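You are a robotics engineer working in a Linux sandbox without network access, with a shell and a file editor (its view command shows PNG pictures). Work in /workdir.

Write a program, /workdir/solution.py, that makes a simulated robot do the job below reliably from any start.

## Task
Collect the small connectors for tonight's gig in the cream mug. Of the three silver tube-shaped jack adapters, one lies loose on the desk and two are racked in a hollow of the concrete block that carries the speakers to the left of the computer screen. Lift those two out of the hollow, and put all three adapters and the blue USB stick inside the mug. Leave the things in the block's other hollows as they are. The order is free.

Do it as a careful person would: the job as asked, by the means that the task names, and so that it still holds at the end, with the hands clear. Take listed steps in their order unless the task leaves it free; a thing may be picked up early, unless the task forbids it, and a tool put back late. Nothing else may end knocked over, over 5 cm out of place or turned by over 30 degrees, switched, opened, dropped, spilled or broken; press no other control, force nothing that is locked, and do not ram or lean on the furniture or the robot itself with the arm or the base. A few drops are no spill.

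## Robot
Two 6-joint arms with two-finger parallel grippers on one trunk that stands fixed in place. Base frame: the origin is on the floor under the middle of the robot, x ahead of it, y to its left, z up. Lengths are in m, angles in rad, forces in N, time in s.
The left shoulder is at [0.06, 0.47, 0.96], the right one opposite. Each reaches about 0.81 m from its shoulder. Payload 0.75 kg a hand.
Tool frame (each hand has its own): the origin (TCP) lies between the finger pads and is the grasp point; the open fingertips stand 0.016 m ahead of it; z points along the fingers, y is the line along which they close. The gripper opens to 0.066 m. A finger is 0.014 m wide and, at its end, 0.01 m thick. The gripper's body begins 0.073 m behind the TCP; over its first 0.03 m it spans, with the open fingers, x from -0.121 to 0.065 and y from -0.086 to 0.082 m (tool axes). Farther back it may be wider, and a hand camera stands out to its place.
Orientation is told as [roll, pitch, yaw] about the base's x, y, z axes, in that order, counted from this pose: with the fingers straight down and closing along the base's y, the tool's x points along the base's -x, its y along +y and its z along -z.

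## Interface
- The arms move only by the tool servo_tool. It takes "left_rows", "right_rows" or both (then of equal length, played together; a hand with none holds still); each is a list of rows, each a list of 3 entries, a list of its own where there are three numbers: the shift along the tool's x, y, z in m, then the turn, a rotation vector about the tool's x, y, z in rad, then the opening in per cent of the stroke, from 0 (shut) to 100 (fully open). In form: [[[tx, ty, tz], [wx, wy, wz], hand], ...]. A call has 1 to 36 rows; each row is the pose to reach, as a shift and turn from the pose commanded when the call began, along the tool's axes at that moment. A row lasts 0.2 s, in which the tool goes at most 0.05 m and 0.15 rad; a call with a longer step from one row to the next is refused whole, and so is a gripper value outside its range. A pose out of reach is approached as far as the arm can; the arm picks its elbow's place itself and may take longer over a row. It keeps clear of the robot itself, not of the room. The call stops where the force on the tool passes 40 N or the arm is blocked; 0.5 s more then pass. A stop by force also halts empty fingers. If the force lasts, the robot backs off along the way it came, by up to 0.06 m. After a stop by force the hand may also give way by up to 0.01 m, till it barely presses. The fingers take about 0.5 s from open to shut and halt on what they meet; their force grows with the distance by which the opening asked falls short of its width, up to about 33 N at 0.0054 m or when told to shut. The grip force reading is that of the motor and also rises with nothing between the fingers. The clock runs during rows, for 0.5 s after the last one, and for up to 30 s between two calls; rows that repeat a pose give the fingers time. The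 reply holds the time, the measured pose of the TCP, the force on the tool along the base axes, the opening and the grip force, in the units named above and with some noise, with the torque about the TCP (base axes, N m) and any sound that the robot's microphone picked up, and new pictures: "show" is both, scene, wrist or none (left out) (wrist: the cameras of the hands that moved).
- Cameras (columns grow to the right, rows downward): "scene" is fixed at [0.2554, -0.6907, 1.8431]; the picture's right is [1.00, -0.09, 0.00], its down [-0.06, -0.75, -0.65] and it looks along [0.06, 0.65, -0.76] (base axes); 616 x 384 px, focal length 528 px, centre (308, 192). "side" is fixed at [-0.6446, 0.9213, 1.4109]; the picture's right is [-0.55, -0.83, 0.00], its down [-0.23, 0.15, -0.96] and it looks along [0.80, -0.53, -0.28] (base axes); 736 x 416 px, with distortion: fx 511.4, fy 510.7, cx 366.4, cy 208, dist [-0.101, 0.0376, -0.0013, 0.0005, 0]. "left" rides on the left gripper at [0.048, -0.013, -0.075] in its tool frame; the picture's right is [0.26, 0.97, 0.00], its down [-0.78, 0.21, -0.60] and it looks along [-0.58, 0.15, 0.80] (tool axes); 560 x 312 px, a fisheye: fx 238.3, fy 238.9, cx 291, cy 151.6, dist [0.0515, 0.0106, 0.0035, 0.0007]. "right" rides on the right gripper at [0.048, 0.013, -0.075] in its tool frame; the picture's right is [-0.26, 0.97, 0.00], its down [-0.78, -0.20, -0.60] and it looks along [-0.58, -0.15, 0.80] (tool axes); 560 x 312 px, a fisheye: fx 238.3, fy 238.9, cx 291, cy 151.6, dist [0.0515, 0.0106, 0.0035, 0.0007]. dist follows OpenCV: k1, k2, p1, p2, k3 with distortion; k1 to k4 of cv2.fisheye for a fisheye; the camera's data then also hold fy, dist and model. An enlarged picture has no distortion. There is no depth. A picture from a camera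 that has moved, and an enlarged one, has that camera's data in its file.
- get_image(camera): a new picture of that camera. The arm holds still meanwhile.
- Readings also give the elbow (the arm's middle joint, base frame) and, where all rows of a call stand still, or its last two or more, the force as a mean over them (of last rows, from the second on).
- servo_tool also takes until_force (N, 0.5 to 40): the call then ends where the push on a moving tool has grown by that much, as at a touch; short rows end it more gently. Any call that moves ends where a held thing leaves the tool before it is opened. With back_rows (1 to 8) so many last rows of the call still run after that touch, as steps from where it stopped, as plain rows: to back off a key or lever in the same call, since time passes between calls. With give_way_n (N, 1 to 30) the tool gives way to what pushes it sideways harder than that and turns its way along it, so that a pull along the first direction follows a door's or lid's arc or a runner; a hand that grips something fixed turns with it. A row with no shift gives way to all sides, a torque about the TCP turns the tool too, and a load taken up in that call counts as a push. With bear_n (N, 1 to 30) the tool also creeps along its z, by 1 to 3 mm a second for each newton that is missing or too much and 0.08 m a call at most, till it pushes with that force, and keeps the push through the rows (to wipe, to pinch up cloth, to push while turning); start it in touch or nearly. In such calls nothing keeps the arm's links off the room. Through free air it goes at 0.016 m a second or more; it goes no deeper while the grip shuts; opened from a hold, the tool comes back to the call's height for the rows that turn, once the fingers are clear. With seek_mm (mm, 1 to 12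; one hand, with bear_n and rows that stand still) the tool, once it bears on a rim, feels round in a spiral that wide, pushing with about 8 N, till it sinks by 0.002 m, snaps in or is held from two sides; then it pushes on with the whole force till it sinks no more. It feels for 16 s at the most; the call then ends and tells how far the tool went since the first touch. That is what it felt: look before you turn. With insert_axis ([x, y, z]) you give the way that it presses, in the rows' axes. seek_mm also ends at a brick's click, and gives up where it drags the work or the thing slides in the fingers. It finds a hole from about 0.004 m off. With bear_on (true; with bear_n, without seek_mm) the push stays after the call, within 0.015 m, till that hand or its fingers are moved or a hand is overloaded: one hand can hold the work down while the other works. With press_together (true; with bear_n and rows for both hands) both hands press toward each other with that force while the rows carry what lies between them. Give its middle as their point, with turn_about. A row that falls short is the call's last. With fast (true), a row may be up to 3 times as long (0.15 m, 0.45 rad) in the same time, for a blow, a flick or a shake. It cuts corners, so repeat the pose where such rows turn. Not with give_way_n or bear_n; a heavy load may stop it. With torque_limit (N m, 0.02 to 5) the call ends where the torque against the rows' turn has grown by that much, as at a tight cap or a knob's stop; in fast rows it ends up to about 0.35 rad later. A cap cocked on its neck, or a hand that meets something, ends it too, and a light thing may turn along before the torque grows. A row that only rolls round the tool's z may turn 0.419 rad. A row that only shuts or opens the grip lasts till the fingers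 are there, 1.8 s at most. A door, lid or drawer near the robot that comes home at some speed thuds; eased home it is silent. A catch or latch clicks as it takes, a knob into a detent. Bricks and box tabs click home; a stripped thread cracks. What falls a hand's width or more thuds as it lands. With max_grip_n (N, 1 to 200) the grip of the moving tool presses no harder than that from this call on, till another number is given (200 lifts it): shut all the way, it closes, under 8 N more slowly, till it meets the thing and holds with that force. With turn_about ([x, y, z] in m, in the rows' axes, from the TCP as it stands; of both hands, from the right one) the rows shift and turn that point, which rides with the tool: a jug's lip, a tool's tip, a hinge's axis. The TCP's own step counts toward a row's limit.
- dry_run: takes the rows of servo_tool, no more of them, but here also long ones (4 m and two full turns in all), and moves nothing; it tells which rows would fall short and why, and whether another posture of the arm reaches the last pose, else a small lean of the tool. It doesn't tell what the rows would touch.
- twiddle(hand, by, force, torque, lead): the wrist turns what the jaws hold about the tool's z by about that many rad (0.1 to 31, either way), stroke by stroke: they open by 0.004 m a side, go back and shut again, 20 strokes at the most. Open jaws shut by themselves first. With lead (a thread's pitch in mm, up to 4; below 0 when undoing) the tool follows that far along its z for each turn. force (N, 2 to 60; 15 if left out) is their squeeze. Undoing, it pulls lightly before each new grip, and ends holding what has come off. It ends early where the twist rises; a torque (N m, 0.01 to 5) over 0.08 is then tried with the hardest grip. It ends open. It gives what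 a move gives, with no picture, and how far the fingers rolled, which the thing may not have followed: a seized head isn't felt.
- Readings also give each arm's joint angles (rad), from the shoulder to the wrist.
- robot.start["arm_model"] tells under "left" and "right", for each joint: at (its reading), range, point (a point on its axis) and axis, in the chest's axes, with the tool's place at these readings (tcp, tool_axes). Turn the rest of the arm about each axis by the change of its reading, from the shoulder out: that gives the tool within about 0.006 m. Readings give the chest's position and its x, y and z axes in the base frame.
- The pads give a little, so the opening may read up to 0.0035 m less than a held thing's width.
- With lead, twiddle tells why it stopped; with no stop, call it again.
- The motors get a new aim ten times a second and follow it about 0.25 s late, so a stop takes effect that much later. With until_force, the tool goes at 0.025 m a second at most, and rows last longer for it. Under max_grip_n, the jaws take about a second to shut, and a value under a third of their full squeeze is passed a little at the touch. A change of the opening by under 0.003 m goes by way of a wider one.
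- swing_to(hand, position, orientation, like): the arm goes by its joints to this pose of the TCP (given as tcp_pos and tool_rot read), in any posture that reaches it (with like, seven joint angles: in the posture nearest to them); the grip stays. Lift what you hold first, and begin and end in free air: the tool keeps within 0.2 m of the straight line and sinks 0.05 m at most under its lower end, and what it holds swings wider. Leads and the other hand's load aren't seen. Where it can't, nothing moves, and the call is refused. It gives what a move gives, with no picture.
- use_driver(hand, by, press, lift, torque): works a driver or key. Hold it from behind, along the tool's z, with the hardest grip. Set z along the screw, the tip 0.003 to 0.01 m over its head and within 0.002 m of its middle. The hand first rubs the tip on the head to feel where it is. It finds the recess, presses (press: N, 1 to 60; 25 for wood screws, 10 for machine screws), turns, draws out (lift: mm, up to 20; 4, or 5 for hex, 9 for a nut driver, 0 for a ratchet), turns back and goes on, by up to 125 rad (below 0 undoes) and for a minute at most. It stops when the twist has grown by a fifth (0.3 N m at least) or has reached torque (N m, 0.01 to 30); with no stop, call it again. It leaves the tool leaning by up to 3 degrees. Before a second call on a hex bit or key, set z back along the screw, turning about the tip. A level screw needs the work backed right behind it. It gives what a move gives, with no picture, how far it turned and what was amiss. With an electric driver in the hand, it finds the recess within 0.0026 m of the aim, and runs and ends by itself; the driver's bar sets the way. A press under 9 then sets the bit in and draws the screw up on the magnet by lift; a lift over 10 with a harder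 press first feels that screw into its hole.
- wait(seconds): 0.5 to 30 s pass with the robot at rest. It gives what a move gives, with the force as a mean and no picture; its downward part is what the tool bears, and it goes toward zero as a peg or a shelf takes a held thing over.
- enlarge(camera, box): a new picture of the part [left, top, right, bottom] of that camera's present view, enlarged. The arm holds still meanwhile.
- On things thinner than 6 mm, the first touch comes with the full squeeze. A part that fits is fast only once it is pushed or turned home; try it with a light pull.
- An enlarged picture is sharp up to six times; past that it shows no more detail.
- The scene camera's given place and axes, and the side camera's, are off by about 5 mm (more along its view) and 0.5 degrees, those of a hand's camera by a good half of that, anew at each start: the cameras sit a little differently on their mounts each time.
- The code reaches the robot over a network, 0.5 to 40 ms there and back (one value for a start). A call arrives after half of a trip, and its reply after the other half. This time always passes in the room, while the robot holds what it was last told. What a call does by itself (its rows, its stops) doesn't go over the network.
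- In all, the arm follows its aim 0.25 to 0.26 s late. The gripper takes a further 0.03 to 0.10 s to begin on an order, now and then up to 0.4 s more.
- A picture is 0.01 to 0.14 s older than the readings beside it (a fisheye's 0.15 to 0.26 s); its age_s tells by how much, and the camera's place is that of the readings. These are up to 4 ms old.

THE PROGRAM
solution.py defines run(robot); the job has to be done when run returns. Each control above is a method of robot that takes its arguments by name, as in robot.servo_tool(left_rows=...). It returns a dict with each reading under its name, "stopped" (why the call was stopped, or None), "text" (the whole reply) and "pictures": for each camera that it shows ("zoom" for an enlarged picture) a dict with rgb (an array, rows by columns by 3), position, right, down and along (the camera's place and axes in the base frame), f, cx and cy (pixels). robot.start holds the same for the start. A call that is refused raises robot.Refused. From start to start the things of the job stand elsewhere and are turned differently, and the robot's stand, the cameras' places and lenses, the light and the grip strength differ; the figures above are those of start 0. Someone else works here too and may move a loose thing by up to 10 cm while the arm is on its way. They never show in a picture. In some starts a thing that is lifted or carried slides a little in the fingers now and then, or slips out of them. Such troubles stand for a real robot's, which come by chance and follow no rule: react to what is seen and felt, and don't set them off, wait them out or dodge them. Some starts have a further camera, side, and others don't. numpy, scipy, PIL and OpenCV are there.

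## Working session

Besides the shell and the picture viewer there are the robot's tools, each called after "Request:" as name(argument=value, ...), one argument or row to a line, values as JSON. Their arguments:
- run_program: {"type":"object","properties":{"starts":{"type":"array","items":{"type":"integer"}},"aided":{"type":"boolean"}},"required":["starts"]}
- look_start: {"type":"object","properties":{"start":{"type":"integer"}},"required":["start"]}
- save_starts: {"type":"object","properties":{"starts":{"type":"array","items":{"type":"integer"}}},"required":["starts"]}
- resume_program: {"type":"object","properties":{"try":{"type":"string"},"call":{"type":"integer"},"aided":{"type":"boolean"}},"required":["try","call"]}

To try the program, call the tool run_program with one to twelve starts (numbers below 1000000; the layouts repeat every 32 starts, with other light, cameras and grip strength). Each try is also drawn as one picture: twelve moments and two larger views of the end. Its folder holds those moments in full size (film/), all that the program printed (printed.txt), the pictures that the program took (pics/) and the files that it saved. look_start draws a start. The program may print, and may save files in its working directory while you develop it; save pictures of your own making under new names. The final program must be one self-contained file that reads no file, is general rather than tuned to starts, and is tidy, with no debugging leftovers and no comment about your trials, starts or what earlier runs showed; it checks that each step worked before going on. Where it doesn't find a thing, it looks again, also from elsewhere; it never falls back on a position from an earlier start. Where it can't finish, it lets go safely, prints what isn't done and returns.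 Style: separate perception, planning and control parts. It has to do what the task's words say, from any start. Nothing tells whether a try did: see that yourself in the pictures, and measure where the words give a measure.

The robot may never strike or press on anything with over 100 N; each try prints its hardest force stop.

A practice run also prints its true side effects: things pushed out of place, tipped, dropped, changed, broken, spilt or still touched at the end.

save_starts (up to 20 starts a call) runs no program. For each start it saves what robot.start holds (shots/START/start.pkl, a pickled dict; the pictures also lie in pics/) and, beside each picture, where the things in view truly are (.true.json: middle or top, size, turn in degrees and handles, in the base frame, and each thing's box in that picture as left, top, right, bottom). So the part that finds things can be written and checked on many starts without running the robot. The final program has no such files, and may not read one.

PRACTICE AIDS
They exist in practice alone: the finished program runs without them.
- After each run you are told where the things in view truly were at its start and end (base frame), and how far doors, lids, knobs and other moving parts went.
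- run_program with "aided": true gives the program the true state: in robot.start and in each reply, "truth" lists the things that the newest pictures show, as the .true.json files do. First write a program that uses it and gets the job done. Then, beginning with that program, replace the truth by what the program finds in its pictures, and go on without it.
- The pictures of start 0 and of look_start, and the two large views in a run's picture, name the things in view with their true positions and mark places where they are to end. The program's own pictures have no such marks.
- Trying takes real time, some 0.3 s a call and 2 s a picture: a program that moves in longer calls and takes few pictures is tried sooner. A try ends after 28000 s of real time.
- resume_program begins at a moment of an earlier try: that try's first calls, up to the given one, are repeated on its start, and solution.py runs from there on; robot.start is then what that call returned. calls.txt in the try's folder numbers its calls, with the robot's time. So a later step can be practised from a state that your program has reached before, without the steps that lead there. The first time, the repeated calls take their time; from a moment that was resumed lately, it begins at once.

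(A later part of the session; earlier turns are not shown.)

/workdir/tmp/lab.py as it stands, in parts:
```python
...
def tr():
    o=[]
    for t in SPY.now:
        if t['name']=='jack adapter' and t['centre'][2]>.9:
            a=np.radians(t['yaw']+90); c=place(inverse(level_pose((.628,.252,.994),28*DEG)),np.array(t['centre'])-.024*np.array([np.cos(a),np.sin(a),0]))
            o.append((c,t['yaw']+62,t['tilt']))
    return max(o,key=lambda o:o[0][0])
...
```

```bash
cd /workdir; cat src/30_desk.py; cat dev/trace.py; cat mk.sh; cat dev/t.sh; cat dev/tr.py; ls runs | tail -8; ls runs/031*; cat runs/031*/printed.txt | tail -20; dev/t.sh 031 2>/dev/null | tail -30
```

```text
# --- the things on the desk --------------------------------------------------

def top_view(view, middle, reach, cell):
    """The picture laid on a level plane: the places, their colours and which of them it shows."""
    steps = span(-reach, reach, cell)
    places = (middle + lattice(steps, steps, [0])).reshape(len(steps), -1, 3)
    pixels = view.pixels(places)
    return places, view.colours(pixels), view.shows(pixels)


def coolness(colours):
    """Blue against red. The wood of the desk is the warmest thing, in light and in shade."""
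    return np.log((colours[..., 2] + 10) / (colours[..., 0] + 10))


def ramp(values, low, high):
    return np.clip((values - low) / (high - low), 0, 1).astype(np.float32)


def mean_under(kernel, values, seen, least=0.6):
    """The mean of the seen values under a kernel; it sinks where too few are seen."""
    kernel = (kernel / kernel.sum()).astype(np.float32)
    sums = cv2.filter2D(np.dstack([values * seen, seen]).astype(np.float32), -1, kernel, borderType=cv2.BORDER_CONSTANT)
    return sums[..., 0] / np.maximum(sums[..., 1], least)


def narrow_parts(image, width):
    """What rises above its surroundings in an image and is less than so many cells wide."""
    size = int(width / 2) * 2 + 1
    return image - cv2.morphologyEx(image, cv2.MORPH_OPEN, np.ones((size, size), np.uint8))


def creaminess(colours, wood):
    return ramp(coolness(colours) - wood, 0.25, 0.6) * ramp(colours[..., 1], 90, 190) * (colours[..., 0] > colours[..., 2])


def connector_looks(shape, colours, seen, cell, known):
    """For each cell of a top view, how like a body, a plug and the bare desk it looks.

    Where the thing is known to be, a paler blue will do for the stick, since glare washes
    it out, and glints will do for an adapter, since it mirrors the desk.
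    """
    cool = coolness(colours)
    wood = np.percentile(cool[seen], 10)
    smooth = cv2.GaussianBlur(np.where(seen, cool, 2), (0, 0), 0.001 / cell)
    ground = smooth - narrow_parts(smooth, 0.026 / cell)
    blue = ramp(cool - wood, 0.6, 1.0) if known and shape.blue else ramp(cool - wood, 1.2, 1.6)
    odd = ramp(cool - ground, 0.1, 0.35)
    bare = 1 - np.maximum(odd, ramp(ground - wood, 0.45, 0.7))
    if shape.blue:
        dark = ramp(narrow_parts(-np.log(colours[..., 1] + 10), 0.04 / cell), 0.3, 0.7)
        return blue, (odd + dark) / 2 * (1 - blue), bare
    other = np.maximum(blue, ramp(cool - wood, 0.4, 0.7) * ramp(colours[..., 1], 170, 210))
    other = cv2.dilate(other - narrow_parts(other, 0.004 / cell), np.ones((int(0.004 / cell) | 1,) * 2, np.uint8))
    metal = odd * (1 - other)
    if known:
        brightness = np.log(np.where(seen, colours[..., 1], np.median(colours[seen, 1])) + 10)
        glints = ramp(cv2.GaussianBlur(narrow_parts(brightness, 0.006 / cell), (0, 0), 0.0012 / cell), 0.03, 0.14)
        metal, bare = np.maximum(metal, glints), np.minimum(bare, 1 - glints)
    return metal, metal, bare


def find_connectors(view, shape, around, reach, cell, headings=None, count=1):
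    """Connectors that lie within reach of a point of the desk: (merit, connector), best first."""
    known = headings is not None
    headings = headings if known else span(0, 350, 10) * DEG
    margin, middle = 0.044, around + shape.height / 2 * Z
    places, colours, seen = top_view(view, middle, reach + margin, cell)
    if seen.mean() < 0.05:
        return []
    body_look, plug_look, bare = connector_looks(shape, colours, seen, cell, known)
    steps, sight = span(-margin, margin, cell), middle - view.camera[:3, 3]
    rays = lattice(steps, steps, [0]).reshape(len(steps), -1, 1, 3) + np.outer(span(-0.3, 0.3, 0.15) * shape.height, sight / sight[2])
    merits = []
    for heading in headings:
        local = rays @ turn(heading * Z) + shape.length / 2 * X
        body, plug = (box_distance(local, *box).min(-1) for box in shape.parts())
        thick, thin = mean_under(body < 0, body_look, seen), mean_under((plug < 0) & (body > 0), plug_look, seen)
        fill = 0.85 * thick + 0.15 * thin if shape.blue else np.sqrt(np.maximum(thick * thin, 0))
        outside, (along, across, _) = np.minimum(body, plug), np.moveaxis(local[:, :, 2], -1, 0)
        sides = (along < 0, along > shape.length, across > 0, across < 0)
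        taken = [mean_under((outside > 0.002) & (outside < 0.008) & side, 1 - bare, seen, 0.3) for side in sides]
        merits.append(fill - 0.5 * np.mean(taken[2:], 0) - 0.5 * np.max(taken, 0))
    merit, best_heading = np.max(merits, 0), np.argmax(merits, 0)
    merit[np.abs(places - around)[..., :2].max(-1) > reach] = -1
    found = []
    for _ in range(count):
        best = np.unravel_index(merit.argmax(), merit.shape)
        lying = level_pose(places[best], headings[best_heading[best]]) @ pose(-shape.length / 2 * X)
        found.append((merit[best], Connector(shape, lying)))
        merit[np.linalg.norm(places - places[best], axis=-1) < 0.04] = -1
    return found


def grain_heading(view, connector):
    """The connector's heading, from the way that its edges and glints run."""
    places, colours, seen = top_view(view, connector.middle(), 0.032, 0.0005)
    local = place(inverse(connector.pose), places)
    near = np.min([box_distance(local, *box) for box in connector.shape.parts()], 0) < 0.003
    near &= cv2.erode(seen.astype(np.uint8), np.ones((7, 7), np.uint8)) > 0
    slope_x, slope_y = np.gradient(cv2.GaussianBlur(np.log(colours + 10), (0, 0), 1), axis=(0, 1))
    rough = heading_of(connector.pose[:3, 0])
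    slopes = ((slope_y - 1j * slope_x) * np.exp(-1j * rough))[near]
    return rough + np.angle((slopes ** 2)[np.abs(slopes.imag) < 0.6 * np.abs(slopes.real)].sum()) / 2


def find_again(view, shape, around, reach, heading):
    """A connector whose place and heading are roughly known, found closely: (merit, connector)."""
    for _, rough in find_connectors(view, shape, around, reach, 0.0007, heading + span(-20, 20, 8) * DEG):
        foot = rough.middle() - shape.height / 2 * Z
        return find_connectors(view, shape, foot, 0.006, 0.0007, [grain_heading(view, rough)])[0]
    return 0, None


def with_plug(view, stick):
    """The stick, turned end for end if the outline of its plug shows better that way."""
    _, (low, high) = stick.shape.parts()
    corners = [(low[0] + 0.003, low[1], high[2]), (high[0], low[1], high[2]), high, (low[0] + 0.003, high[1], high[2])]
    sides = [np.linspace(*ends, 8)[1:-1] for ends in zip(corners, corners[1:])]
    shifts = lattice(span(-0.005, 0.005, 0.0005), span(-0.003, 0.003, 0.0005), [0])
    gap = max(1.0, 0.0006 * view.focal[0] / np.linalg.norm(stick.middle() - view.camera[:3, 3]))

    def support(option):
        curves = [view.pixels(place(option.pose, side + shifts[:, None])) for side in sides]
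        return np.prod([edge_support(view, [curve], gap) for curve in curves], 0).max()

    return max(stick, Connector(stick.shape, stick.pose @ level_pose(low[0] * X, np.pi)), key=support)


def fit_mug(view, guess):
    """The mug's pose from its rim, and the merit of the fit."""
    def outline(view, change):
        rim = pose(place(guess, MUG_HEIGHT * Z)) @ nudge(np.r_[change, 0])
        return [view.pixels(place(rim, edge)) for edge in (circle(MUG_RADIUS), circle(MUG_BORE)[::-1])]

    change, merit = fit_outline([view], outline, [0.008, 0.008, 0.012, 0.04, 0.04],
                                (0.025, 0.02, 0.014, 0.01, 0.007, 0.005), rising_step)
    return shifted(guess, change[:3]), merit


def find_mug(view, around, reach, rises=(-0.012, 0, 0.012)):
    """The upright mug within reach of a point of the desk, and the merit of the fit."""
    cell, fits = 0.0015, []
    steps = span(-0.048, 0.048, cell)
    radius = np.hypot(*np.meshgrid(steps, steps))
    for rise in rises:
        places, colours, seen = top_view(view, around + (MUG_HEIGHT + rise) * Z, reach + 0.048, cell)
        if seen.mean() < 0.05:
            continue
        cream = creaminess(colours, np.percentile(coolness(colours[seen]), 10))
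        rim, outside, inside = (mean_under((radius > low) & (radius < high), cream, seen) for low, high in
                                ((MUG_BORE, MUG_RADIUS), (MUG_RADIUS + 0.002, 0.047), (0.026, MUG_BORE - 0.002)))
        score = (rim - 0.5 * (outside + inside)) * (np.abs(places - around)[..., :2].max(-1) <= reach)
        best = np.unravel_index(score.argmax(), score.shape)
        mug, merit = fit_mug(view, pose(places[best] - MUG_HEIGHT * Z))
        fits.append((mug, min(merit, 3 * score[best])))
    return max(fits, key=lambda fit: fit[1], default=(None, 0))


def with_handle(view, mug):
    """The mug's pose, turned to where the picture shows its handle or cannot show it."""
    body = np.vstack([circle(MUG_RADIUS + 0.002, height) for height in (0, MUG_HEIGHT)])
    covered = np.zeros(view.rgb.shape[:2], np.uint8)
    cv2.fillConvexPoly(covered, cv2.convexHull(view.pixels(place(mug, body)).astype(np.int32)), 255)
    turned = [level_pose(mug[:3, 3], heading) for heading in np.arange(0, 360, 3) * DEG]
    pixels = view.pixels(np.array([place(option, HANDLE_LOOP) for option in turned]))
    seen, colours = view.shows(pixels) & (view.colours(pixels, covered) == 0), view.colours(pixels)
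    cream = creaminess(colours, np.percentile(coolness(colours), 10))
    score = np.where(seen, cream, 0.3).mean(1)
    return turned[np.argmax(sum(np.roll(score, shift) for shift in range(-2, 3)))]


import pickle,time as _time
np.set_printoptions(precision=3,suppress=True,linewidth=170)
def six(T): return np.r_[T[:3,3]*1e3,turn_vector(T[:3,:3])/DEG].round(1)
LOG=[]; CAP=480
def say(*a): LOG.append(('%d '%len(SPY.log))+' '.join(map(str,a)))
class Spy:
    def __init__(s,robot):
        s.r=robot; s.start=robot.start; s.Refused=robot.Refused; s.pics=[]; s.log=[]; s.rd=robot.start; s.now=robot.start.get('truth',[])
    def __getattr__(s,name):
        f=getattr(s.r,name)
        def g(**k):
            if len(s.log)>CAP: raise SystemExit('cap')
            r=f(**k); rest={a:b for a,b in r.items() if a not in('pictures','text')}
            if 'truth' in rest: s.now=rest['truth']=[t for t in rest['truth'] if t['name'] in('jack adapter','usb stick','mug')]
            s.log.append((name,rest))
            if "left_tcp_pos" in rest: s.rd=rest
            if r.get('stopped'): say('STOP',r['stopped'],r['text'][:0])
            if 'sound' in r['text'] or 'hear' in r['text']: say('SOUND',[l for l in r['text'].split('\n') if 'sound' in l or 'hear' in l])
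            for c,p in (r.get('pictures') or {}).items():
                s.pics.append(dict(p,rgb=cv2.imencode('.png',np.asarray(p['rgb']))[1],call=len(s.log),truth=s.now,hand=JOB.arm.tool,opening=JOB.arm.opening,mount=JOB.eyes.mount,
                   held=JOB.arm.held and (JOB.arm.held.shape.blue,JOB.arm.held.pose),block=JOB.room and JOB.room.block,mug=JOB.room and JOB.room.mug,tag=STACK[-1] if STACK else ''))
            return r
        return g
STACK=[]
def _wrap(name,show):
    f=globals()[name]
    def g(*a,**k):
        t=_time.process_time(); r=f(*a,**k); say(' ',name,'p%d'%(len(SPY.pics)-1),show(r,*a),'%.1fs'%(_time.process_time()-t)); return r
    globals()[name]=g
def mm(p): return (np.asarray(p)*1e3).round(1)
def hd(T):
    z=T[:3,2]; y=T[:3,1]; h=heading_of(np.cross(y,Z)); f=np.array([np.cos(h),np.sin(h),0])
    return 'h%.0f d%.0f l%.0f'%(h/DEG,np.arctan2(-z[2],z@f)/DEG,np.arcsin(y[2])/DEG)
def truth(): return ' '.join('%s%s y%d t%d'%(t['name'][0],mm(t['centre']).round().astype(int),t['yaw'],t['tilt']) for t in SPY.now if t['name'] in('jack adapter','usb stick','mug'))
_wrap('find_mount',lambda r,*a:(six(r[0]),round(r[1],2)))
_wrap('find_block',lambda r,*a:(six(r[0]) if r[0] is not None else None,round(r[1],2)))
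_wrap('find_mug',lambda r,*a:(mm(r[0][:3,3]) if r[0] is not None else None,round(float(r[1]),2)))
_wrap('with_handle',lambda r,*a:'%.0f'%(heading_of(r[:3,0])/DEG))
_wrap('find_barrel_faces',lambda r,*a:' '.join('%.2f%s'%(m,mm(p)) for m,p in r)+' '+truth())
_wrap('find_again',lambda r,*a:'%.2f%s h%.0f'%(r[0],mm(r[1].middle()),heading_of(r[1].pose[:3,0])/DEG) if r[1] else None)
_fc=find_connectors
_wrap('find_connectors',lambda r,*a:' '.join('%.2f%s h%.0f'%(m,mm(c.middle()),heading_of(c.pose[:3,0])/DEG) for m,c in r if m>.15))
_wrap('plan_desk_grasp',lambda r,*a:'%s tip %s op %.0f gap %.0f'%(hd(r.tool),mm(place(r.tool,TIP)),r.opening*1e3,r.gap*1e3))
_wrap('plan_barrel_grasp',lambda r,*a:r and '%s heel %s op %.0f gap %.1f'%(hd(r.tool),mm(place(r.tool,HEEL)),r.opening*1e3,r.gap*1e3))
_wrap('plan_hook_stroke',lambda r,room,held,*a:[(hd(T),mm(place(T,held.at(.046)))) for T in r])
_wrap('plan_release',lambda r,room,hand,held,*a:'%s mid %s'%(hd(r),mm(place(r,held.middle()))))
_fc2=find_connectors
def find_connectors(*a,**k): return (_fc if len(a)>5 else _fc2)(*a,**k)
def _method(cls,name,show=None):
    f=getattr(cls,name)
    def g(self,*a,**k):
        if not show: say(name,*[x.name for x in a if isinstance(x,Shape)]); STACK.append(name)
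        try: r=f(self,*a,**k)
        except Exception as e:
            if not hasattr(e,'said'): e.said=1; say('EXC in',name,repr(e))
            raise
        finally:
            if not show: STACK.pop()
        if show: say(' ',name,'p%d'%(len(SPY.pics)-1),show(self,r,*a))
        return r
    setattr(cls,name,g)
for _n in('calibrate','locate_block','locate_mug','fetch_racked','fetch_loose','deliver','take_barrel','lay_at_edge','pull_forward','search','look_into_hollow','put_down'): _method(Job,_n)
_method(Job,'steer',lambda s,r,T,*a:'heel %s miss %s F %s'%(mm(place(s.in_block_frame(),HEEL)),mm(place(s.in_block_frame(),HEEL)-place(T,HEEL)),np.round(SPY.rd['left_force'])))
_method(Job,'grip',lambda s,r,*a:'op %.1f held %s %s'%(s.arm.opening*1e3,six(s.arm.held.pose),truth()))
_method(Job,'sight_rim',lambda s,r:'mug %s held mid %s %s'%(mm(s.room.mug[:3,3]),mm(place(s.arm.tool,s.arm.held.middle())-s.room.mug[:3,3]),truth()))
_method(Arm,'touch_down',lambda s,r,*a:'%.1f F %s'%(r*1e3,np.round(SPY.rd['left_force'])))
def run(robot):
    global SPY,JOB
    SPY=Spy(robot); JOB=Job(SPY)
    try: JOB.run()
    finally:
        open('trace.txt','w').write('\n'.join(LOG)+'\n'); pickle.dump(dict(pics=SPY.pics,log=SPY.log),open('data.pkl','wb'))
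        print('calls',len(SPY.log),'pics',len(SPY.pics),'cpu',round(_time.process_time()))
#!/bin/sh
# mk.sh [dev files...]: build solution.py
cd /workdir; cat src/*.py "$@" > solution.py; python3 -c "import solution" && rm -rf __pycache__
#!/bin/sh
# t.sh RUN_START from to: trace lines, shortened
sed -e 's/STOP stopped in \(row [0-9]*\).*limit at \([0-9]*\) N.*/STOP \1 \2N/' -e "s/Setback('stopped in.*/stop/" -e 's/array(//g; s/np.float64//g; s/  */ /g; s/\[ /[/g' /workdir/runs/$1*/trace.txt | awk -v a=${2:-0} -v b=${3:-99999} '$1>=a && $1<=b' | cut -c1-${4:-150}
exec(open('/workdir/dev/load.py').read())
class Run:
    def __init__(s,run):
        s.dir=glob.glob(f'/workdir/runs/{run}*')[0]; d=pickle.load(open(s.dir+'/data.pkl','rb')); s.pics=d['pics']; s.log=d['log']
    def __getitem__(s,i):
        p=s.pics[i]; h=p['held'] and Connector(STICK if p['held'][0] else ADAPTER,p['held'][1])
        v=View(dict(p,rgb=cv2.imdecode(p['rgb'],1)),p['hand'],p['opening'],p['mount'],h); v.p=p; v.block=p['block']; v.mug=p['mug']; return v
    def calls(s,a,b,frame=np.eye(4),point=HEEL,near=None):
        for i in range(a,b+1):
            n,r=s.log[i-1]
            if 'left_tcp_pos' not in r: continue
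            T=inverse(frame)@readpose(r)
            print(i,n[:5],'t%.1f'%r['time'],(place(T,point)*1e3).round(1),'dip %.1f'%(np.arcsin(-T[2,2])/DEG),'F',np.round(r['left_force']),'op %.1f g %.0f'%(r['left_opening']*1e3,r['left_gripper_force']))
def hd(T):
    z=T[:3,2]; y=T[:3,1]; h=heading_of(np.cross(y,Z)); f=np.array([np.cos(h),np.sin(h),0])
    return 'h%.0f d%.0f l%.0f'%(h/DEG,np.arctan2(-z[2],z@f)/DEG,np.arcsin(y[2])/DEG)
024_start68
025_start33
026_start33
027_start33
028_start33
029_start33
030_start33
031_start52
calls.txt
data.pkl
film
film.png
pics
printed.txt
solution.py
trace.txt
Traceback (most recent call last):
  File "solution.py", line 1748, in run
    lab(job,f[1])
    ~~~^^^^^^^^^^
  File "solution.py", line 1771, in lab
    stroke('V1',0,[(0,.011,None),(0,.011,.07)])
    ~~~~~~^^^^^^^^^^^^^^^^^^^^^^^^^^^^^^^^^^^^^
  File "solution.py", line 1767, in stroke
    y=tr()[0][1]; job.enter(at(y+dy,.019),tip,[.06]); rep(tag+' over')
                            ~~^^^^^^^^^^^
  File "solution.py", line 1763, in at
    T=deepest(y,z); return T if x is None else shifted(T,(x-place(T,tip)[0])*X)
  File "solution.py", line 1761, in deepest
    xs=span(.1,.07,-.001); return best_slant(job.room,np.column_stack([xs,0*xs+y,0*xs+z]),400*(.1-xs),tip,a.opening,span(-10,6,1)*DEG,0,.0025)[1].tool
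                                  ^^^^^^^^^^^^^^^^^^^^^^^^^^^^^^^^^^^^^^^^^^^^^^^^^^^^^^^^^^^^^^^^^^^^^^^^^^^^^^^^^^^^^^^^^^^^^^^^^^^^^^^^^^^^^^^^^^^^
AttributeError: 'NoneType' object has no attribute 'tool'
3 calibrate
10 find_mount p2 ([-0.4, -1.6, -4.9, 0.1, 0.2, -0.2]), (0.85)) 1.8s
10 locate_block
13 find_block p3 ([730.6, 347.9, 999.6, 0.4, -0.8, 28.1]), (0.96)) 7.2s
13 look_into_hollow
25 find_barrel_faces p10 0.66[75.4 -4.1 5.7] 0.64[7.5 -19.5 6.5] 0.31[89.8 -11.8 6. ] j[819 392 1000] y-69 t90 m[556 77 847] y113 t0 j[764 350 1000] y
25 plan_barrel_grasp p10 h0 d12 l0 heel [19.5 -18.5 3.8] op 20 gap 2.8 0.4s
25 take_barrel
28 steer p11 heel [-11.9 -18.6 9.4] miss [0.1 -0.1 -0.4] F [4. -2. -1.]
32 steer p12 heel [21.3 -18.4 9.2] miss [1.8 0.2 -0.6] F [17. -9. -1.]
34 grip p12 op 11.7 held [5.3 -0. 2.7 -0.1 -101.8 -0.1] j[819 392 1000] y-69 t90 m[556 77 847] y113 t0 j[764 350 1000] y-63 t91 j[574 230 806] y-90 t9
34 lay_at_edge
38 steer p13 heel [2.3 -0.6 5.2] miss [0. -0.6 0.1] F [-8. 4. -2.]
40 look_into_hollow
52 find_barrel_faces p19 0.69[-10.5 1. 6.8] 0.63[81.5 -3.1 5.9] 0.34[80.4 -9.3 7.1] j[819 392 1000] y-69 t90 m[556 77 847] y113 t0 j[740 359 1000] y-6
52 take_barrel
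57 steer p20 heel [-21.9 1.8 5.6] miss [0.6 0.8 -1.2] F [-1. 0. -0.]
64 steer p22 heel [-1.5 0.5 6.9] miss [-0.1 -0.5 0.1] F [10. -4. -2.]
66 grip p22 op 12.2 held [-6.6 -0. 11.2 0.2 -71.2 0.2] j[819 392 1000] y-69 t90 m[556 77 847] y113 t0 j[740 360 1000] y-65 t88 j[574 230 806] y-90 t90
69 MARK [81.5 -3.1 5.9]
```

```bash
cd /workdir; sed -i 's/(.628,.252,.994)/(.728,.352,.994)/' tmp/lab.py; ./mk.sh dev/trace.py tmp/lab.py; tail -5 solution.py
```

```text
    job.eyes.look()
    stroke('V1',0,[(0,.011,None),(0,.011,.07)])
    stroke('V2',.005,[(.005,.008,None),(.004,.007,.07)])
    stroke('V5',0,[(0,.012,None),(-.008,.012,None)])
    stroke('V3',.011,[(.011,.006,None),(.003,.006,.086),(-.005,.006,.078),(-.013,.006,.07)])
```

Request:
resume_program(
  try="011_start52",
  call=82,
  aided=true,
)

```text
start 52: the program ran to its end; ended at 320 s after 146 calls; force stops 0; side effects: adapter is still touched; picture: runs/032_start52/film.png
truly, at the start (base frame, m): jack adapter middle [0.742, 0.383, 1.0], turned -58.0 degrees; mug middle [0.556, 0.077, 0.847], turned 113.0 degrees; jack adapter middle [0.764, 0.35, 1.0], turned -60.0 degrees; jack adapter middle [0.574, 0.23, 0.806], turned -90.0 degrees; usb stick middle [0.646, 0.17, 0.804], turned -90.0 degrees; down key middle [0.532, -0.48, 0.807], slid to -0.0 (shut 0.0, open 0.002); left key middle [0.533, -0.461, 0.807], slid to -0.0 (shut 0.0, open 0.002); right key middle [0.532, -0.499, 0.807], slid to -0.0 (shut 0.0, open 0.002); ctrl key middle [0.534, -0.429, 0.807], slid to -0.0 (shut 0.0, open 0.002); pad 0 key middle [0.531, -0.531, 0.807], slid to -0.0 (shut 0.0, open 0.002); menu key middle [0.534, -0.399, 0.807], slid to -0.0 (shut 0.0, open 0.002); pad dot key middle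 [0.53, -0.559, 0.807], slid to -0.0 (shut 0.0, open 0.002); up key middle [0.55, -0.48, 0.809], slid to -0.0 (shut 0.0, open 0.002); alt key middle [0.535, -0.375, 0.807], slid to -0.0 (shut 0.0, open 0.002); shift key middle [0.552, -0.427, 0.809], slid to -0.0 (shut 0.0, open 0.002); pad 1 key middle [0.549, -0.522, 0.809], slid to -0.0 (shut 0.0, open 0.002)
truly, at the end (base frame, m): jack adapter middle [0.797, 0.363, 1.0], turned -94.0 degrees; mug middle [0.556, 0.077, 0.847], turned 113.0 degrees; jack adapter middle [0.709, 0.321, 1.025], turned -72.0 degrees; jack adapter middle [0.574, 0.23, 0.806], turned -90.0 degrees; usb stick middle [0.646, 0.17, 0.804], turned -90.0 degrees; pocket tuner middle [0.811, 0.276, 1.013], turned -59.0 degrees; recorder record button middle [0.672, 0.342, 0.875], slid to -0.0 (shut 0.0, open 0.002); portable recorder middle [0.688, 0.383, 0.848], turned -78.0 degrees; concrete block middle [0.893, 0.319, 1.018], turned -62.0 degrees; wooden wedge middle [0.851, 0.169, 1.006], turned -130.0 degrees; active speaker middle [0.938, 0.32, 1.184], turned -68.0 degrees; router input 1 button middle [0.934, 0.205, 0.832], slid to -0.0 (shut 0.0, open 0.002); router output 1 button middle [0.934, 0.205, 0.815], slid to -0.0 (shut 0.0, open 0.002); router input 3 button middle [0.934, 0.164, 0.832], slid to -0.0 (shut 0.0, open 0.002); router output 2 button middle [0.934, 0.184, 0.815], slid to -0.0 (shut 0.0, open 0.002); mixer channel 1 level knob middle [0.999, 0.149, 0.902], turned to 60.0 degrees (shut 0.0, open 270.0)
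truly, parts that move: down key slides from 0 (shut) to 2 (open) mm: -0 at the start, -0 to -0 on the way, -0 at the end; left key slides from 0 (shut) to 2 (open) mm: -0 at the start, -0 to -0 on the way, -0 at the end; right key slides from 0 (shut) to 2 (open) mm: -0 at the start, -0 to -0 on the way, -0 at the end; ctrl key slides from 0 (shut) to 2 (open) mm: -0 at the start, -0 to -0 on the way, -0 at the end; pad 0 key slides from 0 (shut) to 2 (open) mm: -0 at the start, -0 to -0 on the way, -0 at the end; menu key slides from 0 (shut) to 2 (open) mm: -0 at the start, -0 to -0 on the way, -0 at the end; pad dot key slides from 0 (shut) to 2 (open) mm: -0 at the start, -0 to -0 on the way, -0 at the end; up key slides from 0 (shut) to 2 (open) mm: -0 at the start, -0 to -0 on the way, -0 at the end
```

```bash
cd /workdir; dev/t.sh 032 69 999 | grep -v steer
```

```text
73 grip p23 op 12.0 held [-1.1 -0. 12.5 -0.1 -70.5 -0.1] j[819 392 1000] y-69 t90 m[556 77 847] y113 t0 j[743 361 1000] y-62 t90 j[574 230 806] y-90 t
76 MARK [76.1 -4. 5.8]
81 PR V1 over tip [94.7 -4.6 19.9] h-0 d-5 l-0 F [-2. 2. -2.] face [75.3 -4.5] -7.0 90
83 PR V1 tip [97.4 -4.3 13.5] h-0 d-0 l-0 F [-1. 0. -8.] face [75.3 -4.5] -7.0 90
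85 PR V1 tip [69.9 -3.9 14.1] h0 d-0 l-0 F [25. -9. -5.] face [55.9 -6.1] -3.0 90
89 PR V1 out tip [-10.3 -5.3 27.6] h0 d-1 l-0 F [5. -3. -3.] face [55.9 -6.1] -3.0 90
94 PR V2 over tip [95.4 -0.9 19.5] h0 d-5 l0 F [-0. -0. -2.] face [55.9 -6.1] -3.0 90
96 PR V2 tip [96.8 -0.7 11.7] h0 d-0 l-1 F [9. -5. -7.] face [55.9 -6.1] -3.0 90
98 PR V2 tip [70.1 -1.8 8.7] h0 d-0 l0 F [25. -9. -6.] face [54.5 -8.8] -3.0 90
102 PR V2 out tip [-10.3 -2.1 23.8] h1 d-1 l0 F [-1. -0. -2.] face [54.5 -8.8] -3.0 90
110 PR V5 over tip [95.5 -7.6 22.1] h0 d-5 l-0 F [-0. -0. -2.] face [54.5 -8.8] -3.0 90
112 PR V5 tip [96.9 -8.2 14.5] h0 d-0 l-0 F [-0. -0. -9.] face [54.5 -8.8] -3.0 90
114 PR V5 tip [92.5 -16.2 15.2] h-6 d-0 l0 F [25. -10. -5.] face [54.5 -8.8] -3.0 90
122 PR V5 out tip [-10.6 -13.7 22.2] h-5 d1 l0 F [1. -1. -0.] face [54.5 -8.8] -3.0 90
134 PR V3 over tip [95.4 2.1 23. ] h0 d-5 l-0 F [1. 2. -1.] face [54.5 -8.8] -3.0 90
136 PR V3 tip [97.4 1.5 8.7] h-0 d-0 l-0 F [-1. -1. -8.] face [54.5 -8.8] -3.0 90
138 PR V3 tip [86. -6.5 8.7] h-0 d-0 l-0 F [20. -6. -5.] face [53.2 -9.2] -3.0 90
140 PR V3 tip [78.2 -13.6 9.6] h-4 d-0 l-0 F [24. -10. -5.] face [48.8 -9.9] -14.0 90
142 PR V3 tip [69.7 -22.3 10. ] h-10 d-1 l0 F [21. -10. -6.] face [45.7 -10. ] -32.0 90
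146 PR V3 out tip [-11.9 -23.5 23.7] h-10 d-1 l0 F [-1. 0. -1.] face [45.7 -10. ] -32.0 90
```

```bash
cd /workdir
./mk.sh dev/trace.py
```

```text
(no output)
```

Request:
run_program(
  starts=[52,1,16],
  aided=true,
)

```text
start 52: the program ran to its end; ended at 378 s after 199 calls; force stops 0; side effects: none; picture: runs/033_start52/film.png
truly, at the start (base frame, m): jack adapter middle [0.742, 0.383, 1.0], turned -58.0 degrees; mug middle [0.556, 0.077, 0.847], turned 113.0 degrees; jack adapter middle [0.764, 0.35, 1.0], turned -60.0 degrees; jack adapter middle [0.574, 0.23, 0.806], turned -90.0 degrees; usb stick middle [0.646, 0.17, 0.804], turned -90.0 degrees; down key middle [0.532, -0.48, 0.807], slid to -0.0 (shut 0.0, open 0.002); left key middle [0.533, -0.461, 0.807], slid to -0.0 (shut 0.0, open 0.002); right key middle [0.532, -0.499, 0.807], slid to -0.0 (shut 0.0, open 0.002); ctrl key middle [0.534, -0.429, 0.807], slid to -0.0 (shut 0.0, open 0.002); pad 0 key middle [0.531, -0.531, 0.807], slid to -0.0 (shut 0.0, open 0.002); menu key middle [0.534, -0.399, 0.807], slid to -0.0 (shut 0.0, open 0.002); pad dot key middle [0.53, -0.559, 0.807], slid to -0.0 (shut 0.0, open 0.002); up key middle [0.55, -0.48, 0.809], slid to -0.0 (shut 0.0, open 0.002); alt key middle [0.535, -0.375, 0.807], slid to -0.0 (shut 0.0, open 0.002); shift key middle [0.552, -0.427, 0.809], slid to -0.0 (shut 0.0, open 0.002); pad 1 key middle [0.549, -0.522, 0.809], slid to -0.0 (shut 0.0, open 0.002)
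truly, at the end (base frame, m): jack adapter middle [0.572, 0.077, 0.813], turned 65.0 degrees; mug middle [0.556, 0.077, 0.847], turned 113.0 degrees; jack adapter middle [0.556, 0.061, 0.812], turned -102.0 degrees; jack adapter middle [0.568, 0.066, 0.82], turned -141.0 degrees; usb stick middle [0.55, 0.071, 0.838], turned -145.0 degrees; recorder record button middle [0.672, 0.342, 0.875], slid to -0.0 (shut 0.0, open 0.002); recorder play button middle [0.668, 0.36, 0.875], slid to -0.0 (shut 0.0, open 0.002); recorder check button middle [0.664, 0.378, 0.875], slid to -0.0 (shut 0.0, open 0.002); recorder new button middle [0.66, 0.396, 0.875], slid to -0.0 (shut 0.0, open 0.002); recorder power button middle [0.656, 0.414, 0.875], slid to -0.0 (shut 0.0, open 0.002); piano c 2 key middle [0.492, 0.052, 0.73], turned to -0.0 degrees (shut 0.0, open 3.0); piano d 2 key middle [0.493, 0.028, 0.731], turned to -0.0 degrees (shut 0.0, open 3.0)
truly, parts that move: down key slides from 0 (shut) to 2 (open) mm: -0 at the start, -0 to -0 on the way, -0 at the end; left key slides from 0 (shut) to 2 (open) mm: -0 at the start, -0 to -0 on the way, -0 at the end; right key slides from 0 (shut) to 2 (open) mm: -0 at the start, -0 to -0 on the way, -0 at the end; ctrl key slides from 0 (shut) to 2 (open) mm: -0 at the start, -0 to -0 on the way, -0 at the end; pad 0 key slides from 0 (shut) to 2 (open) mm: -0 at the start, -0 to -0 on the way, -0 at the end; menu key slides from 0 (shut) to 2 (open) mm: -0 at the start, -0 to -0 on the way, -0 at the end; pad dot key slides from 0 (shut) to 2 (open) mm: -0 at the start, -0 to -0 on the way, -0 at the end; up key slides from 0 (shut) to 2 (open) mm: -0 at the start, -0 to -0 on the way, -0 at the end
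A jack adapter is in the mug.
A jack adapter is in the mug.
A jack adapter is in the mug.
A USB stick is in the mug.
All four connectors are in the mug.
calls 199 pics 57 cpu 70

start 1: the program ran to its end; ended at 712 s after 323 calls; force stops 0; side effects: none; picture: runs/033_start1/film.png
truly, at the start (base frame, m): jack adapter middle [0.692, 0.283, 1.0], turned -58.0 degrees; mug middle [0.464, 0.033, 0.847], turned -85.0 degrees; jack adapter middle [0.714, 0.25, 1.0], turned -60.0 degrees; jack adapter middle [0.524, 0.13, 0.806], turned -90.0 degrees; usb stick middle [0.596, 0.07, 0.804], turned -90.0 degrees; piano c 2 key middle [0.442, -0.048, 0.73], turned to -0.0 degrees (shut 0.0, open 3.0); piano d 2 key middle [0.443, -0.072, 0.731], turned to -0.0 degrees (shut 0.0, open 3.0); piano e 2 key middle [0.442, -0.096, 0.73], turned to -0.0 degrees (shut 0.0, open 3.0); piano f 2 key middle [0.441, -0.119, 0.73], turned to -0.0 degrees (shut 0.0, open 3.0); floor lamp switch middle [0.635, 0.93, 0.991], turned to 24.0 degrees (shut 0.0, open 24.0); piano g 2 key middle [0.442, -0.142, 0.73], turned to -0.0 degrees (shut 0.0, open 3.0); piano a 2 key middle [0.442, -0.167, 0.73], turned to -0.0 degrees (shut 0.0, open 3.0); piano b 2 key middle [0.441, -0.19, 0.73], turned to -0.0 degrees (shut 0.0, open 3.0); piano c 3 key middle [0.442, -0.213, 0.73], turned to -0.0 degrees (shut 0.0, open 3.0); piano d 3 key middle [0.443, -0.237, 0.731], turned to -0.0 degrees (shut 0.0, open 3.0); shift key middle [0.508, -0.299, 0.809], slid to -0.0 (shut 0.0, open 0.002)
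truly, at the end (base frame, m): jack adapter middle [0.633, 0.259, 0.882], turned -161.0 degrees; mug middle [0.464, 0.023, 0.847], turned -78.0 degrees; jack adapter middle [0.467, 0.052, 0.813], turned 63.0 degrees; jack adapter middle [0.456, 0.026, 0.813], turned 65.0 degrees; usb stick middle [0.462, 0.042, 0.816], turned 120.0 degrees; recorder power button middle [0.606, 0.314, 0.875], slid to -0.0 (shut 0.0, open 0.002); recorder new button middle [0.61, 0.296, 0.875], slid to -0.0 (shut 0.0, open 0.002); recorder check button middle [0.614, 0.278, 0.875], slid to -0.0 (shut 0.0, open 0.002); recorder play button middle [0.618, 0.26, 0.875], slid to -0.0 (shut 0.0, open 0.002); recorder record button middle [0.622, 0.242, 0.875], slid to -0.0 (shut 0.0, open 0.002); portable recorder middle [0.638, 0.283, 0.848], turned -78.0 degrees; pocket tuner middle [0.761, 0.176, 1.013], turned -59.0 degrees; left key middle [0.483, -0.561, 0.807], slid to -0.0 (shut 0.0, open 0.002); down key middle [0.482, -0.58, 0.807], slid to -0.0 (shut 0.0, open 0.002); ctrl key middle [0.484, -0.529, 0.807], slid to -0.0 (shut 0.0, open 0.002); right key middle [0.482, -0.599, 0.807], slid to -0.0 (shut 0.0, open 0.002)
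truly, parts that move: piano c 2 key turns from 0 (shut) to 3 (open) degrees: -0 at the start, -0 to -0 on the way, -0 at the end; piano d 2 key turns from 0 (shut) to 3 (open) degrees: -0 at the start, -0 to -0 on the way, -0 at the end; piano e 2 key turns from 0 (shut) to 3 (open) degrees: -0 at the start, -0 to -0 on the way, -0 at the end; piano f 2 key turns from 0 (shut) to 3 (open) degrees: -0 at the start, -0 to -0 on the way, -0 at the end; floor lamp switch turns from 0 (shut) to 24 (open) degrees: 24 at the start, 24 to 24 on the way, 24 at the end; piano g 2 key turns from 0 (shut) to 3 (open) degrees: -0 at the start, -0 to -0 on the way, -0 at the end; piano a 2 key turns from 0 (shut) to 3 (open) degrees: -0 at the start, -0 to -0 on the way, -0 at the end; piano b 2 key turns from 0 (shut) to 3 (open) degrees: -0 at the start, -0 to -0 on the way, -0 at the end
Setback: the jack adapter has slipped out of the fingers
A jack adapter is in the mug.
Setback: the jack adapter is not where it was
A jack adapter is in the mug.
A USB stick is in the mug.
Not seen to go into the mug: 1 x jack adapter
calls 323 pics 101 cpu 215

start 16: the program ran to its end; ended at 521 s after 245 calls; force stops 0; side effects: none; picture: runs/033_start16/film.png
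truly, at the start (base frame, m): jack adapter middle [0.692, 0.633, 1.0], turned -58.0 degrees; mug middle [0.477, 0.374, 0.847], turned -111.0 degrees; jack adapter middle [0.714, 0.6, 1.0], turned -60.0 degrees; jack adapter middle [0.524, 0.48, 0.806], turned -90.0 degrees; usb stick middle [0.596, 0.42, 0.804], turned -90.0 degrees; synth c 3 key middle [0.454, -0.523, 0.834], turned to -0.0 degrees (shut 0.0, open 3.0); synth d 3 key middle [0.455, -0.546, 0.834], turned to -0.0 degrees (shut 0.0, open 3.0); synth e 3 key middle [0.454, -0.569, 0.834], turned to -0.0 degrees (shut 0.0, open 3.0); synth c sharp 3 key middle [0.492, -0.533, 0.841], turned to -0.0 degrees (shut 0.0, open 3.0); synth f 3 key middle [0.453, -0.588, 0.834], turned to -0.0 degrees (shut 0.0, open 3.0); synth d sharp 3 key middle [0.492, -0.559, 0.841], turned to -0.0 degrees (shut 0.0, open 3.0); synth g 3 key middle [0.454, -0.611, 0.834], turned to -0.0 degrees (shut 0.0, open 3.0); synth f sharp 3 key middle [0.492, -0.597, 0.841], turned to -0.0 degrees (shut 0.0, open 3.0); synth a 3 key middle [0.454, -0.633, 0.834], turned to -0.0 degrees (shut 0.0, open 3.0); wrist rest middle [0.496, -0.433, 0.812], turned -90.0 degrees; synth g sharp 3 key middle [0.492, -0.622, 0.841], turned to -0.0 degrees (shut 0.0, open 3.0)
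truly, at the end (base frame, m): jack adapter middle [0.482, 0.387, 0.812], turned 134.0 degrees; mug middle [0.477, 0.374, 0.847], turned -111.0 degrees; jack adapter middle [0.498, 0.397, 0.815], turned 19.0 degrees; jack adapter middle [0.471, 0.393, 0.813], turned -41.0 degrees; usb stick middle [0.476, 0.391, 0.823], turned -83.0 degrees; ctrl key middle [0.49, 0.061, 0.807], slid to -0.0 (shut 0.0, open 0.002); piano f 2 key middle [0.441, 0.231, 0.73], turned to -0.0 degrees (shut 0.0, open 3.0); piano e 2 key middle [0.442, 0.254, 0.73], turned to -0.0 degrees (shut 0.0, open 3.0); piano g 2 key middle [0.442, 0.208, 0.73], turned to -0.0 degrees (shut 0.0, open 3.0); piano d 2 key middle [0.443, 0.278, 0.731], turned to -0.0 degrees (shut 0.0, open 3.0); piano a 2 key middle [0.442, 0.183, 0.73], turned to -0.0 degrees (shut 0.0, open 3.0); piano c 2 key middle [0.442, 0.302, 0.73], turned to -0.0 degrees (shut 0.0, open 3.0); piano b 2 key middle [0.441, 0.16, 0.73], turned to -0.0 degrees (shut 0.0, open 3.0); shift key middle [0.508, 0.051, 0.809], slid to -0.0 (shut 0.0, open 0.002); piano c 3 key middle [0.442, 0.137, 0.73], turned to -0.0 degrees (shut 0.0, open 3.0); caps key middle [0.526, 0.055, 0.81], slid to -0.0 (shut 0.0, open 0.002)
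truly, parts that move: synth c 3 key turns from 0 (shut) to 3 (open) degrees: -0 at the start, -0 to -0 on the way, -0 at the end; synth d 3 key turns from 0 (shut) to 3 (open) degrees: -0 at the start, -0 to -0 on the way, -0 at the end; synth e 3 key turns from 0 (shut) to 3 (open) degrees: -0 at the start, -0 to -0 on the way, -0 at the end; synth c sharp 3 key turns from 0 (shut) to 3 (open) degrees: -0 at the start, -0 to -0 on the way, -0 at the end; synth f 3 key turns from 0 (shut) to 3 (open) degrees: -0 at the start, -0 to -0 on the way, -0 at the end; synth d sharp 3 key turns from 0 (shut) to 3 (open) degrees: -0 at the start, -0 to -0 on the way, -0 at the end; synth g 3 key turns from 0 (shut) to 3 (open) degrees: -0 at the start, -0 to -0 on the way, -0 at the end; synth f sharp 3 key turns from 0 (shut) to 3 (open) degrees: -0 at the start, -0 to -0 on the way, -0 at the end
A jack adapter is in the mug.
A jack adapter is in the mug.
Setback: the hand has no room at the jack adapter
Setback: the fingers did not get round the jack adapter
A jack adapter is in the mug.
A USB stick is in the mug.
All four connectors are in the mug.
calls 245 pics 69 cpu 103
```

```bash
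cd /workdir; dev/t.sh 033_start1/ 0 999 170 2>/dev/null | head -5; sed -i 's#runs/$1\*/trace#runs/$1/trace#; s#/workdir/runs/$1/trace.txt#$(ls -d /workdir/runs/$1 /workdir/runs/$1* 2>/dev/null | head -1)/trace.txt#' dev/t.sh; dev/t.sh 033_start1 0 130 170
```

```text
4 calibrate
11 find_mount p2 ([-3. , -0.6, -1.5, 0.2, 0.2, 0.2]), (0.84)) 1.6s
11 locate_block
14 find_block p3 ([831.1, 81.2, 908.1, 0.8, -1.4, 19. ]), (0.57)) 6.9s
17 find_block p4 ([701.2, 260.7, 1016.4, -3.4, -1.5, 29.9]), (0.93)) 6.7s
17 locate_mug
20 find_mug p5 ([466.2, 55.3, 800. ]), 0.74) 0.8s
22 find_mug p6 ([463.6, 59.7, 801.1]), 0.72) 0.3s
22 with_handle p6 -78 0.0s
22 fetch_racked
22 look_into_hollow
34 find_barrel_faces p13 0.72[0.8 19.5 6.6] 0.69[5.9 -19.4 6.6] 0.29[58. 27.1 6.1] j[692 283 1000] y-58 t90 m[464 33 847] y-85 t0 j[714 250 1000] y-60 t90 j[524 130 806] 
34 plan_barrel_grasp p13 h0 d9 l0 heel [17.9 -18.4 3.8] op 20 gap 2.8 0.3s
34 plan_barrel_grasp p13 h0 d18 l0 heel [12.8 18.5 3.8] op 20 gap 2.8 0.5s
34 take_barrel
39 steer p14 heel [-11.4 19.1 8.5] miss [0.6 0.6 -1.3] F [-2. 2. -1.]
49 steer p16 heel [13. 19.8 10.5] miss [0.2 1.3 0.7] F [-9. 8. -4.]
51 grip p16 op 11.8 held [6.6 0. 2.4 0.3 -108. 0.4] j[694 282 1000] y-62 t91 m[464 33 847] y-85 t0 j[714 250 1000] y-60 t90 j[524 130 806] y-90 t90 u[596 70 804] y-90 t90
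51 deliver
53 STOP stopped in row 10 (left hand): the held thing left the tool; the commanded pose is now the measured one 
53 SOUND ['heard: click']
54 EXC in deliver Setback('the jack adapter has slipped out of the fingers')
55 deliver
55 fetch_racked
55 look_into_hollow
67 find_barrel_faces p23 0.68[7.6 -19.6 6.5] 0.27[126.9 -11.8 6.3] 0.25[68.3 -28.9 6.4] j[633 259 882] y-161 t88 m[464 33 847] y-85 t0 j[714 250 1000] y-60 t90 j[524 130 
67 plan_barrel_grasp p23 h0 d9 l0 heel [19.6 -18.6 3.8] op 20 gap 2.8 0.4s
67 take_barrel
74 steer p25 heel [-12. -18. 9.3] miss [0. 0.6 -0.5] F [-4. 3. -3.]
79 steer p26 heel [20. -17.6 11.2] miss [0.4 1. 1.4] F [0. 1. -1.]
81 grip p26 op 11.7 held [3.4 0. 2.2 0. -98.7 0. ] j[633 259 882] y-161 t88 m[464 33 847] y-85 t0 j[715 249 1000] y-63 t90 j[524 130 806] y-90 t90 u[596 70 804] y-90 t90
81 deliver
84 plan_release p26 h-15 d70 l0 mid [8.8 -2.4 64.3] 0.8s
86 find_mug p27 ([464. , 54.9, 798.4]), 0.58) 0.3s
88 find_mug p28 ([463.1, 51.7, 799.7]), 0.52) 0.1s
88 sight_rim p28 mug [463.1 51.7 799.7] held mid [9.1 1. 127.3] j[633 259 882] y-161 t88 m[464 33 847] y-85 t0 j[469 51 930] y-110 t152 j[524 130 806] y-90 t90 u[596 70 8
96 fetch_racked
96 look_into_hollow
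110 find_barrel_faces p35 0.24[122.6 -3.9 6.4] 0.24[132.8 3.7 6.5] 0.23[110.7 -18.7 6.9] j[633 259 882] y-161 t88 m[464 33 847] y-85 t0 j[473 60 813] y59 t90 j[524 130 80
110 fetch_loose jack adapter
110 search jack adapter
114 find_mug p36 ([466.3, 54.7, 799.9]), 0.77) 0.3s
114 find_connectors p36 0.69[521.5 139.7 810.5] h0 0.29[415. -50.8 810.5] h-90 0.16[692.5 214.7 810.5] h90 3.7s
115 find_connectors p37 0.64[517.5 138.7 810.5] h10 1.7s
115 plan_desk_grasp p37 h180 d85 l12 tip [10. 0. 0.1] op 30 gap 14 2.4s
117 find_again p38 0.58[528.4 141.9 810.5] h9 1.0s
117 find_mug p38 ([472.7, 55.4, 795.9]), 0.84) 0.3s
121 find_again p39 0.00[529.8 132.1 810.5] h-3 0.7s
121 EXC in fetch_loose Setback('the jack adapter is not where it was')
122 fetch_loose jack adapter
122 search jack adapter
125 find_mug p40 ([465.8, 55.3, 800.5]), 0.75) 0.3s
125 find_connectors p40 0.29[413.5 -58.3 810.5] h-80 3.8s
128 find_mug p41 ([476.7, 48.5, 789. ]), 0.71) 0.3s
128 find_connectors p41 0.73[534.6 228.6 810.5] h40 0.30[663.6 263.1 810.5] h120 0.21[579.6 356.1 810.5] h10 0.20[537.6 354.6 810.5] h180 3.5s
129 find_connectors p42 0.56[533.6 227.6 810.5] h40 1.7s
129 plan_desk_grasp p42 h180 d110 l0 tip [11.2 0. -3.3] op 30 gap 33 0.0s
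```

```bash
cd /workdir; dev/t.sh 033_start1 130 999 150 | grep -v "find_mug" | head -70; ls runs/033_start1/film
```

```text
131 find_again p43 0.78[538.9 225.9 810.5] h37 0.8s
134 find_again p44 0.76[537.5 222.4 810.5] h38 0.7s
136 find_again p45 0.74[536.8 221. 810.5] h39 0.8s
146 touch_down p45 800.2 F [-15. 7. 10.]
147 find_again p46 0.79[536.9 220.1 805.9] h38 0.6s
149 grip p46 op 11.7 held [-8.7 0. 9.4 -177.1 -0.1 -30.9] j[633 259 882] y-161 t88 m[464 33 847] y-85 t0 j[473 60 813] y59 t90 j[538 217 806] y-56 t90
149 deliver
150 plan_release p46 h-60 d70 l0 mid [-0.5 0.9 67.3] 0.6s
155 sight_rim p48 mug [460.1 53.9 797.6] held mid [-1.2 1.5 127.7] j[633 259 882] y-161 t88 m[464 33 847] y-85 t0 j[473 60 813] y59 t90 j[458 56 929] 
164 fetch_loose jack adapter
164 search jack adapter
167 find_connectors p49 0.32[413.5 -49.3 810.5] h-90 0.24[452.5 46.7 810.5] h130 0.20[529. 54.2 810.5] h-50 0.19[688. 202.7 810.5] h110 3.9s
168 find_connectors p50 0.32[412.5 -52.3 810.5] h100 2.0s
171 find_connectors p51 0.30[663.6 263.1 810.5] h110 0.23[566.1 354.6 810.5] h180 3.5s
174 find_connectors p52 0.28[654.9 277.2 810.5] h-160 0.23[686.4 235.2 810.5] h110 0.22[699.9 191.7 810.5] h-70 3.9s
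177 find_connectors p53 0.58[595.9 -125.5 810.5] h-80 0.56[402.4 -244. 810.5] h-90 0.55[399.4 -203.5 810.5] h90 0.53[396.4 -163. 810.5] h-90 4.0s
178 find_connectors p54 0.31[592.9 -121.5 810.5] h-80 1.7s
181 find_connectors p55 0.16[782. -136.8 810.5] h160 3.8s
184 find_connectors p56 0.33[532. 115.7 810.5] h-10 0.24[482.5 0.2 810.5] h-70 0.20[514. -29.8 810.5] h-140 0.17[695.5 178.7 810.5] h-90 4.2s
187 find_connectors p57 0.27[608.5 -103.3 810.5] h-90 3.9s
187 fetch_loose USB stick
187 search USB stick
190 find_connectors p58 0.64[592. 88.7 809.3] h10 4.0s
191 find_connectors p59 0.76[590. 86.7 809.3] h0 1.7s
191 plan_desk_grasp p59 h165 d115 l8 tip [27.9 0.7 2.6] op 40 gap 9 5.9s
194 find_again p60 0.83[597.4 78. 809.3] h4 0.9s
194 plan_desk_grasp p60 h165 d115 l12 tip [27.1 1.5 4.6] op 40 gap 3 10.5s
196 find_again p61 0.83[596.3 79. 809.3] h5 0.9s
199 find_again p62 0.83[597. 74.9 809.3] h5 0.7s
202 find_again p63 0.82[595.6 74.2 809.3] h5 0.9s
213 touch_down p63 796.1 F [-23. 18. 5.]
214 find_again p64 0.69[594.9 69.3 800.6] h10 0.7s
224 touch_down p64 796.2 F [-22. 19. 5.]
225 find_again p65 0.81[596. 70.4 800.7] h8 0.7s
227 grip p65 op 17.7 held [-26.4 -0.5 6.4 -164.4 -3.8 -36.2] j[633 259 882] y-161 t88 m[464 23 847] y-79 t0 j[467 52 813] y62 t90 j[457 26 813] y65 t9
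227 deliver
228 plan_release p65 h164 d110 l0 mid [-0.5 0.7 73.5] 0.7s
234 sight_rim p67 mug [463.1 44.9 798.8] held mid [1.1 -1.2 115.3] j[633 259 882] y-161 t88 m[464 23 847] y-78 t0 j[467 52 813] y62 t90 j[456 26 813] 
241 fetch_loose USB stick
241 search USB stick
244 find_connectors p68 3.9s
244 fetch_racked
244 look_into_hollow
256 find_barrel_faces p75 0.21[120.8 -3.6 7. ] 0.19[136.1 19.4 6.9] 0.19[135.4 3.8 7.2] j[633 259 882] y-161 t88 m[464 23 847] y-78 t0 j[467 52 813] y
256 fetch_loose jack adapter
256 search jack adapter
260 find_connectors p76 0.45[468.9 39.6 810.1] h160 0.22[534.9 14.1 810.1] h-80 0.16[690.9 212.1 810.1] h90 4.0s
263 find_connectors p77 0.32[663.8 263.6 810.1] h120 0.22[584.3 350.6 810.1] h-140 0.21[537.8 353.6 810.1] h180 3.9s
266 find_connectors p78 0.27[698.3 203.9 810.1] h90 0.25[653.3 277.4 810.1] h-160 0.20[602.3 271.4 810.1] h80 4.2s
269 find_connectors p79 0.56[595.5 -123.6 810.1] h-80 0.54[402. -243.6 810.1] h-90 0.51[399. -203.1 810.1] h90 0.39[396. -162.6 810.1] h-90 4.5s
270 find_connectors p80 0.30[593.5 -122.6 810.1] h-80 1.9s
273 find_connectors p81 0.36[774.2 -175.5 810.1] h-100 4.1s
276 find_connectors p82 0.39[521.4 99.6 810.1] h0 0.30[471.9 44.1 810.1] h180 0.25[558.9 84.6 810.1] h-40 0.23[522.9 -44.4 810.1] h-140 4.1s
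279 find_connectors p83 0.20[606.9 -102.9 810.1] h90 3.9s
279 fetch_loose USB stick
279 search USB stick
282 find_connectors p84 4.1s
282 fetch_racked
282 look_into_hollow
295 find_barrel_faces p91 0.22[136.8 -11.3 6.4] 0.22[138.5 5.1 5.9] 0.21[136.9 -3. 6.3] j[633 259 882] y-161 t88 m[464 23 847] y-78 t0 j[467 52 813] y
295 fetch_loose jack adapter
295 search jack adapter
299 find_connectors p92 0.41[468.4 39.7 809.6] h160 0.18[691.9 209.2 809.6] h90 4.5s
302 find_connectors p93 0.28[666.3 262.2 809.6] h120 0.23[547.8 355.2 809.6] h180 4.2s
305 find_connectors p94 0.27[690.3 234. 809.6] h100 0.25[654.3 277.5 809.6] h-160 0.23[700.8 195. 809.6] h90 3.8s
308 find_connectors p95 0.50[410.5 -239. 809.6] h-80 0.49[601. -123.5 809.6] h-80 0.31[400. -105.5 809.6] h100 0.24[545.5 71.5 809.6] h-70 4.1s
309 find_connectors p96 0.27[599. -120.5 809.6] h-80 2.0s
312 find_connectors p97 0.23[776.7 -177. 809.6] h-100 0.16[734.7 -84. 809.6] h170 0.15[785.7 -138. 809.6] h160 4.5s
315 find_connectors p98 0.33[523.9 99.7 809.6] h0 0.24[483.4 39.7 809.6] h-30 0.20[561.4 84.7 809.6] h-40 0.19[523.9 -44.3 809.6] h-150 4.4s
318 find_connectors p99 3.8s
00_0s.png
01_44s.png
02_83s.png
03_107s.png
04_136s.png
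05_177s.png
06_246s.png
07_309s.png
08_383s.png
09_475s.png
10_597s.png
11_712s.png
```

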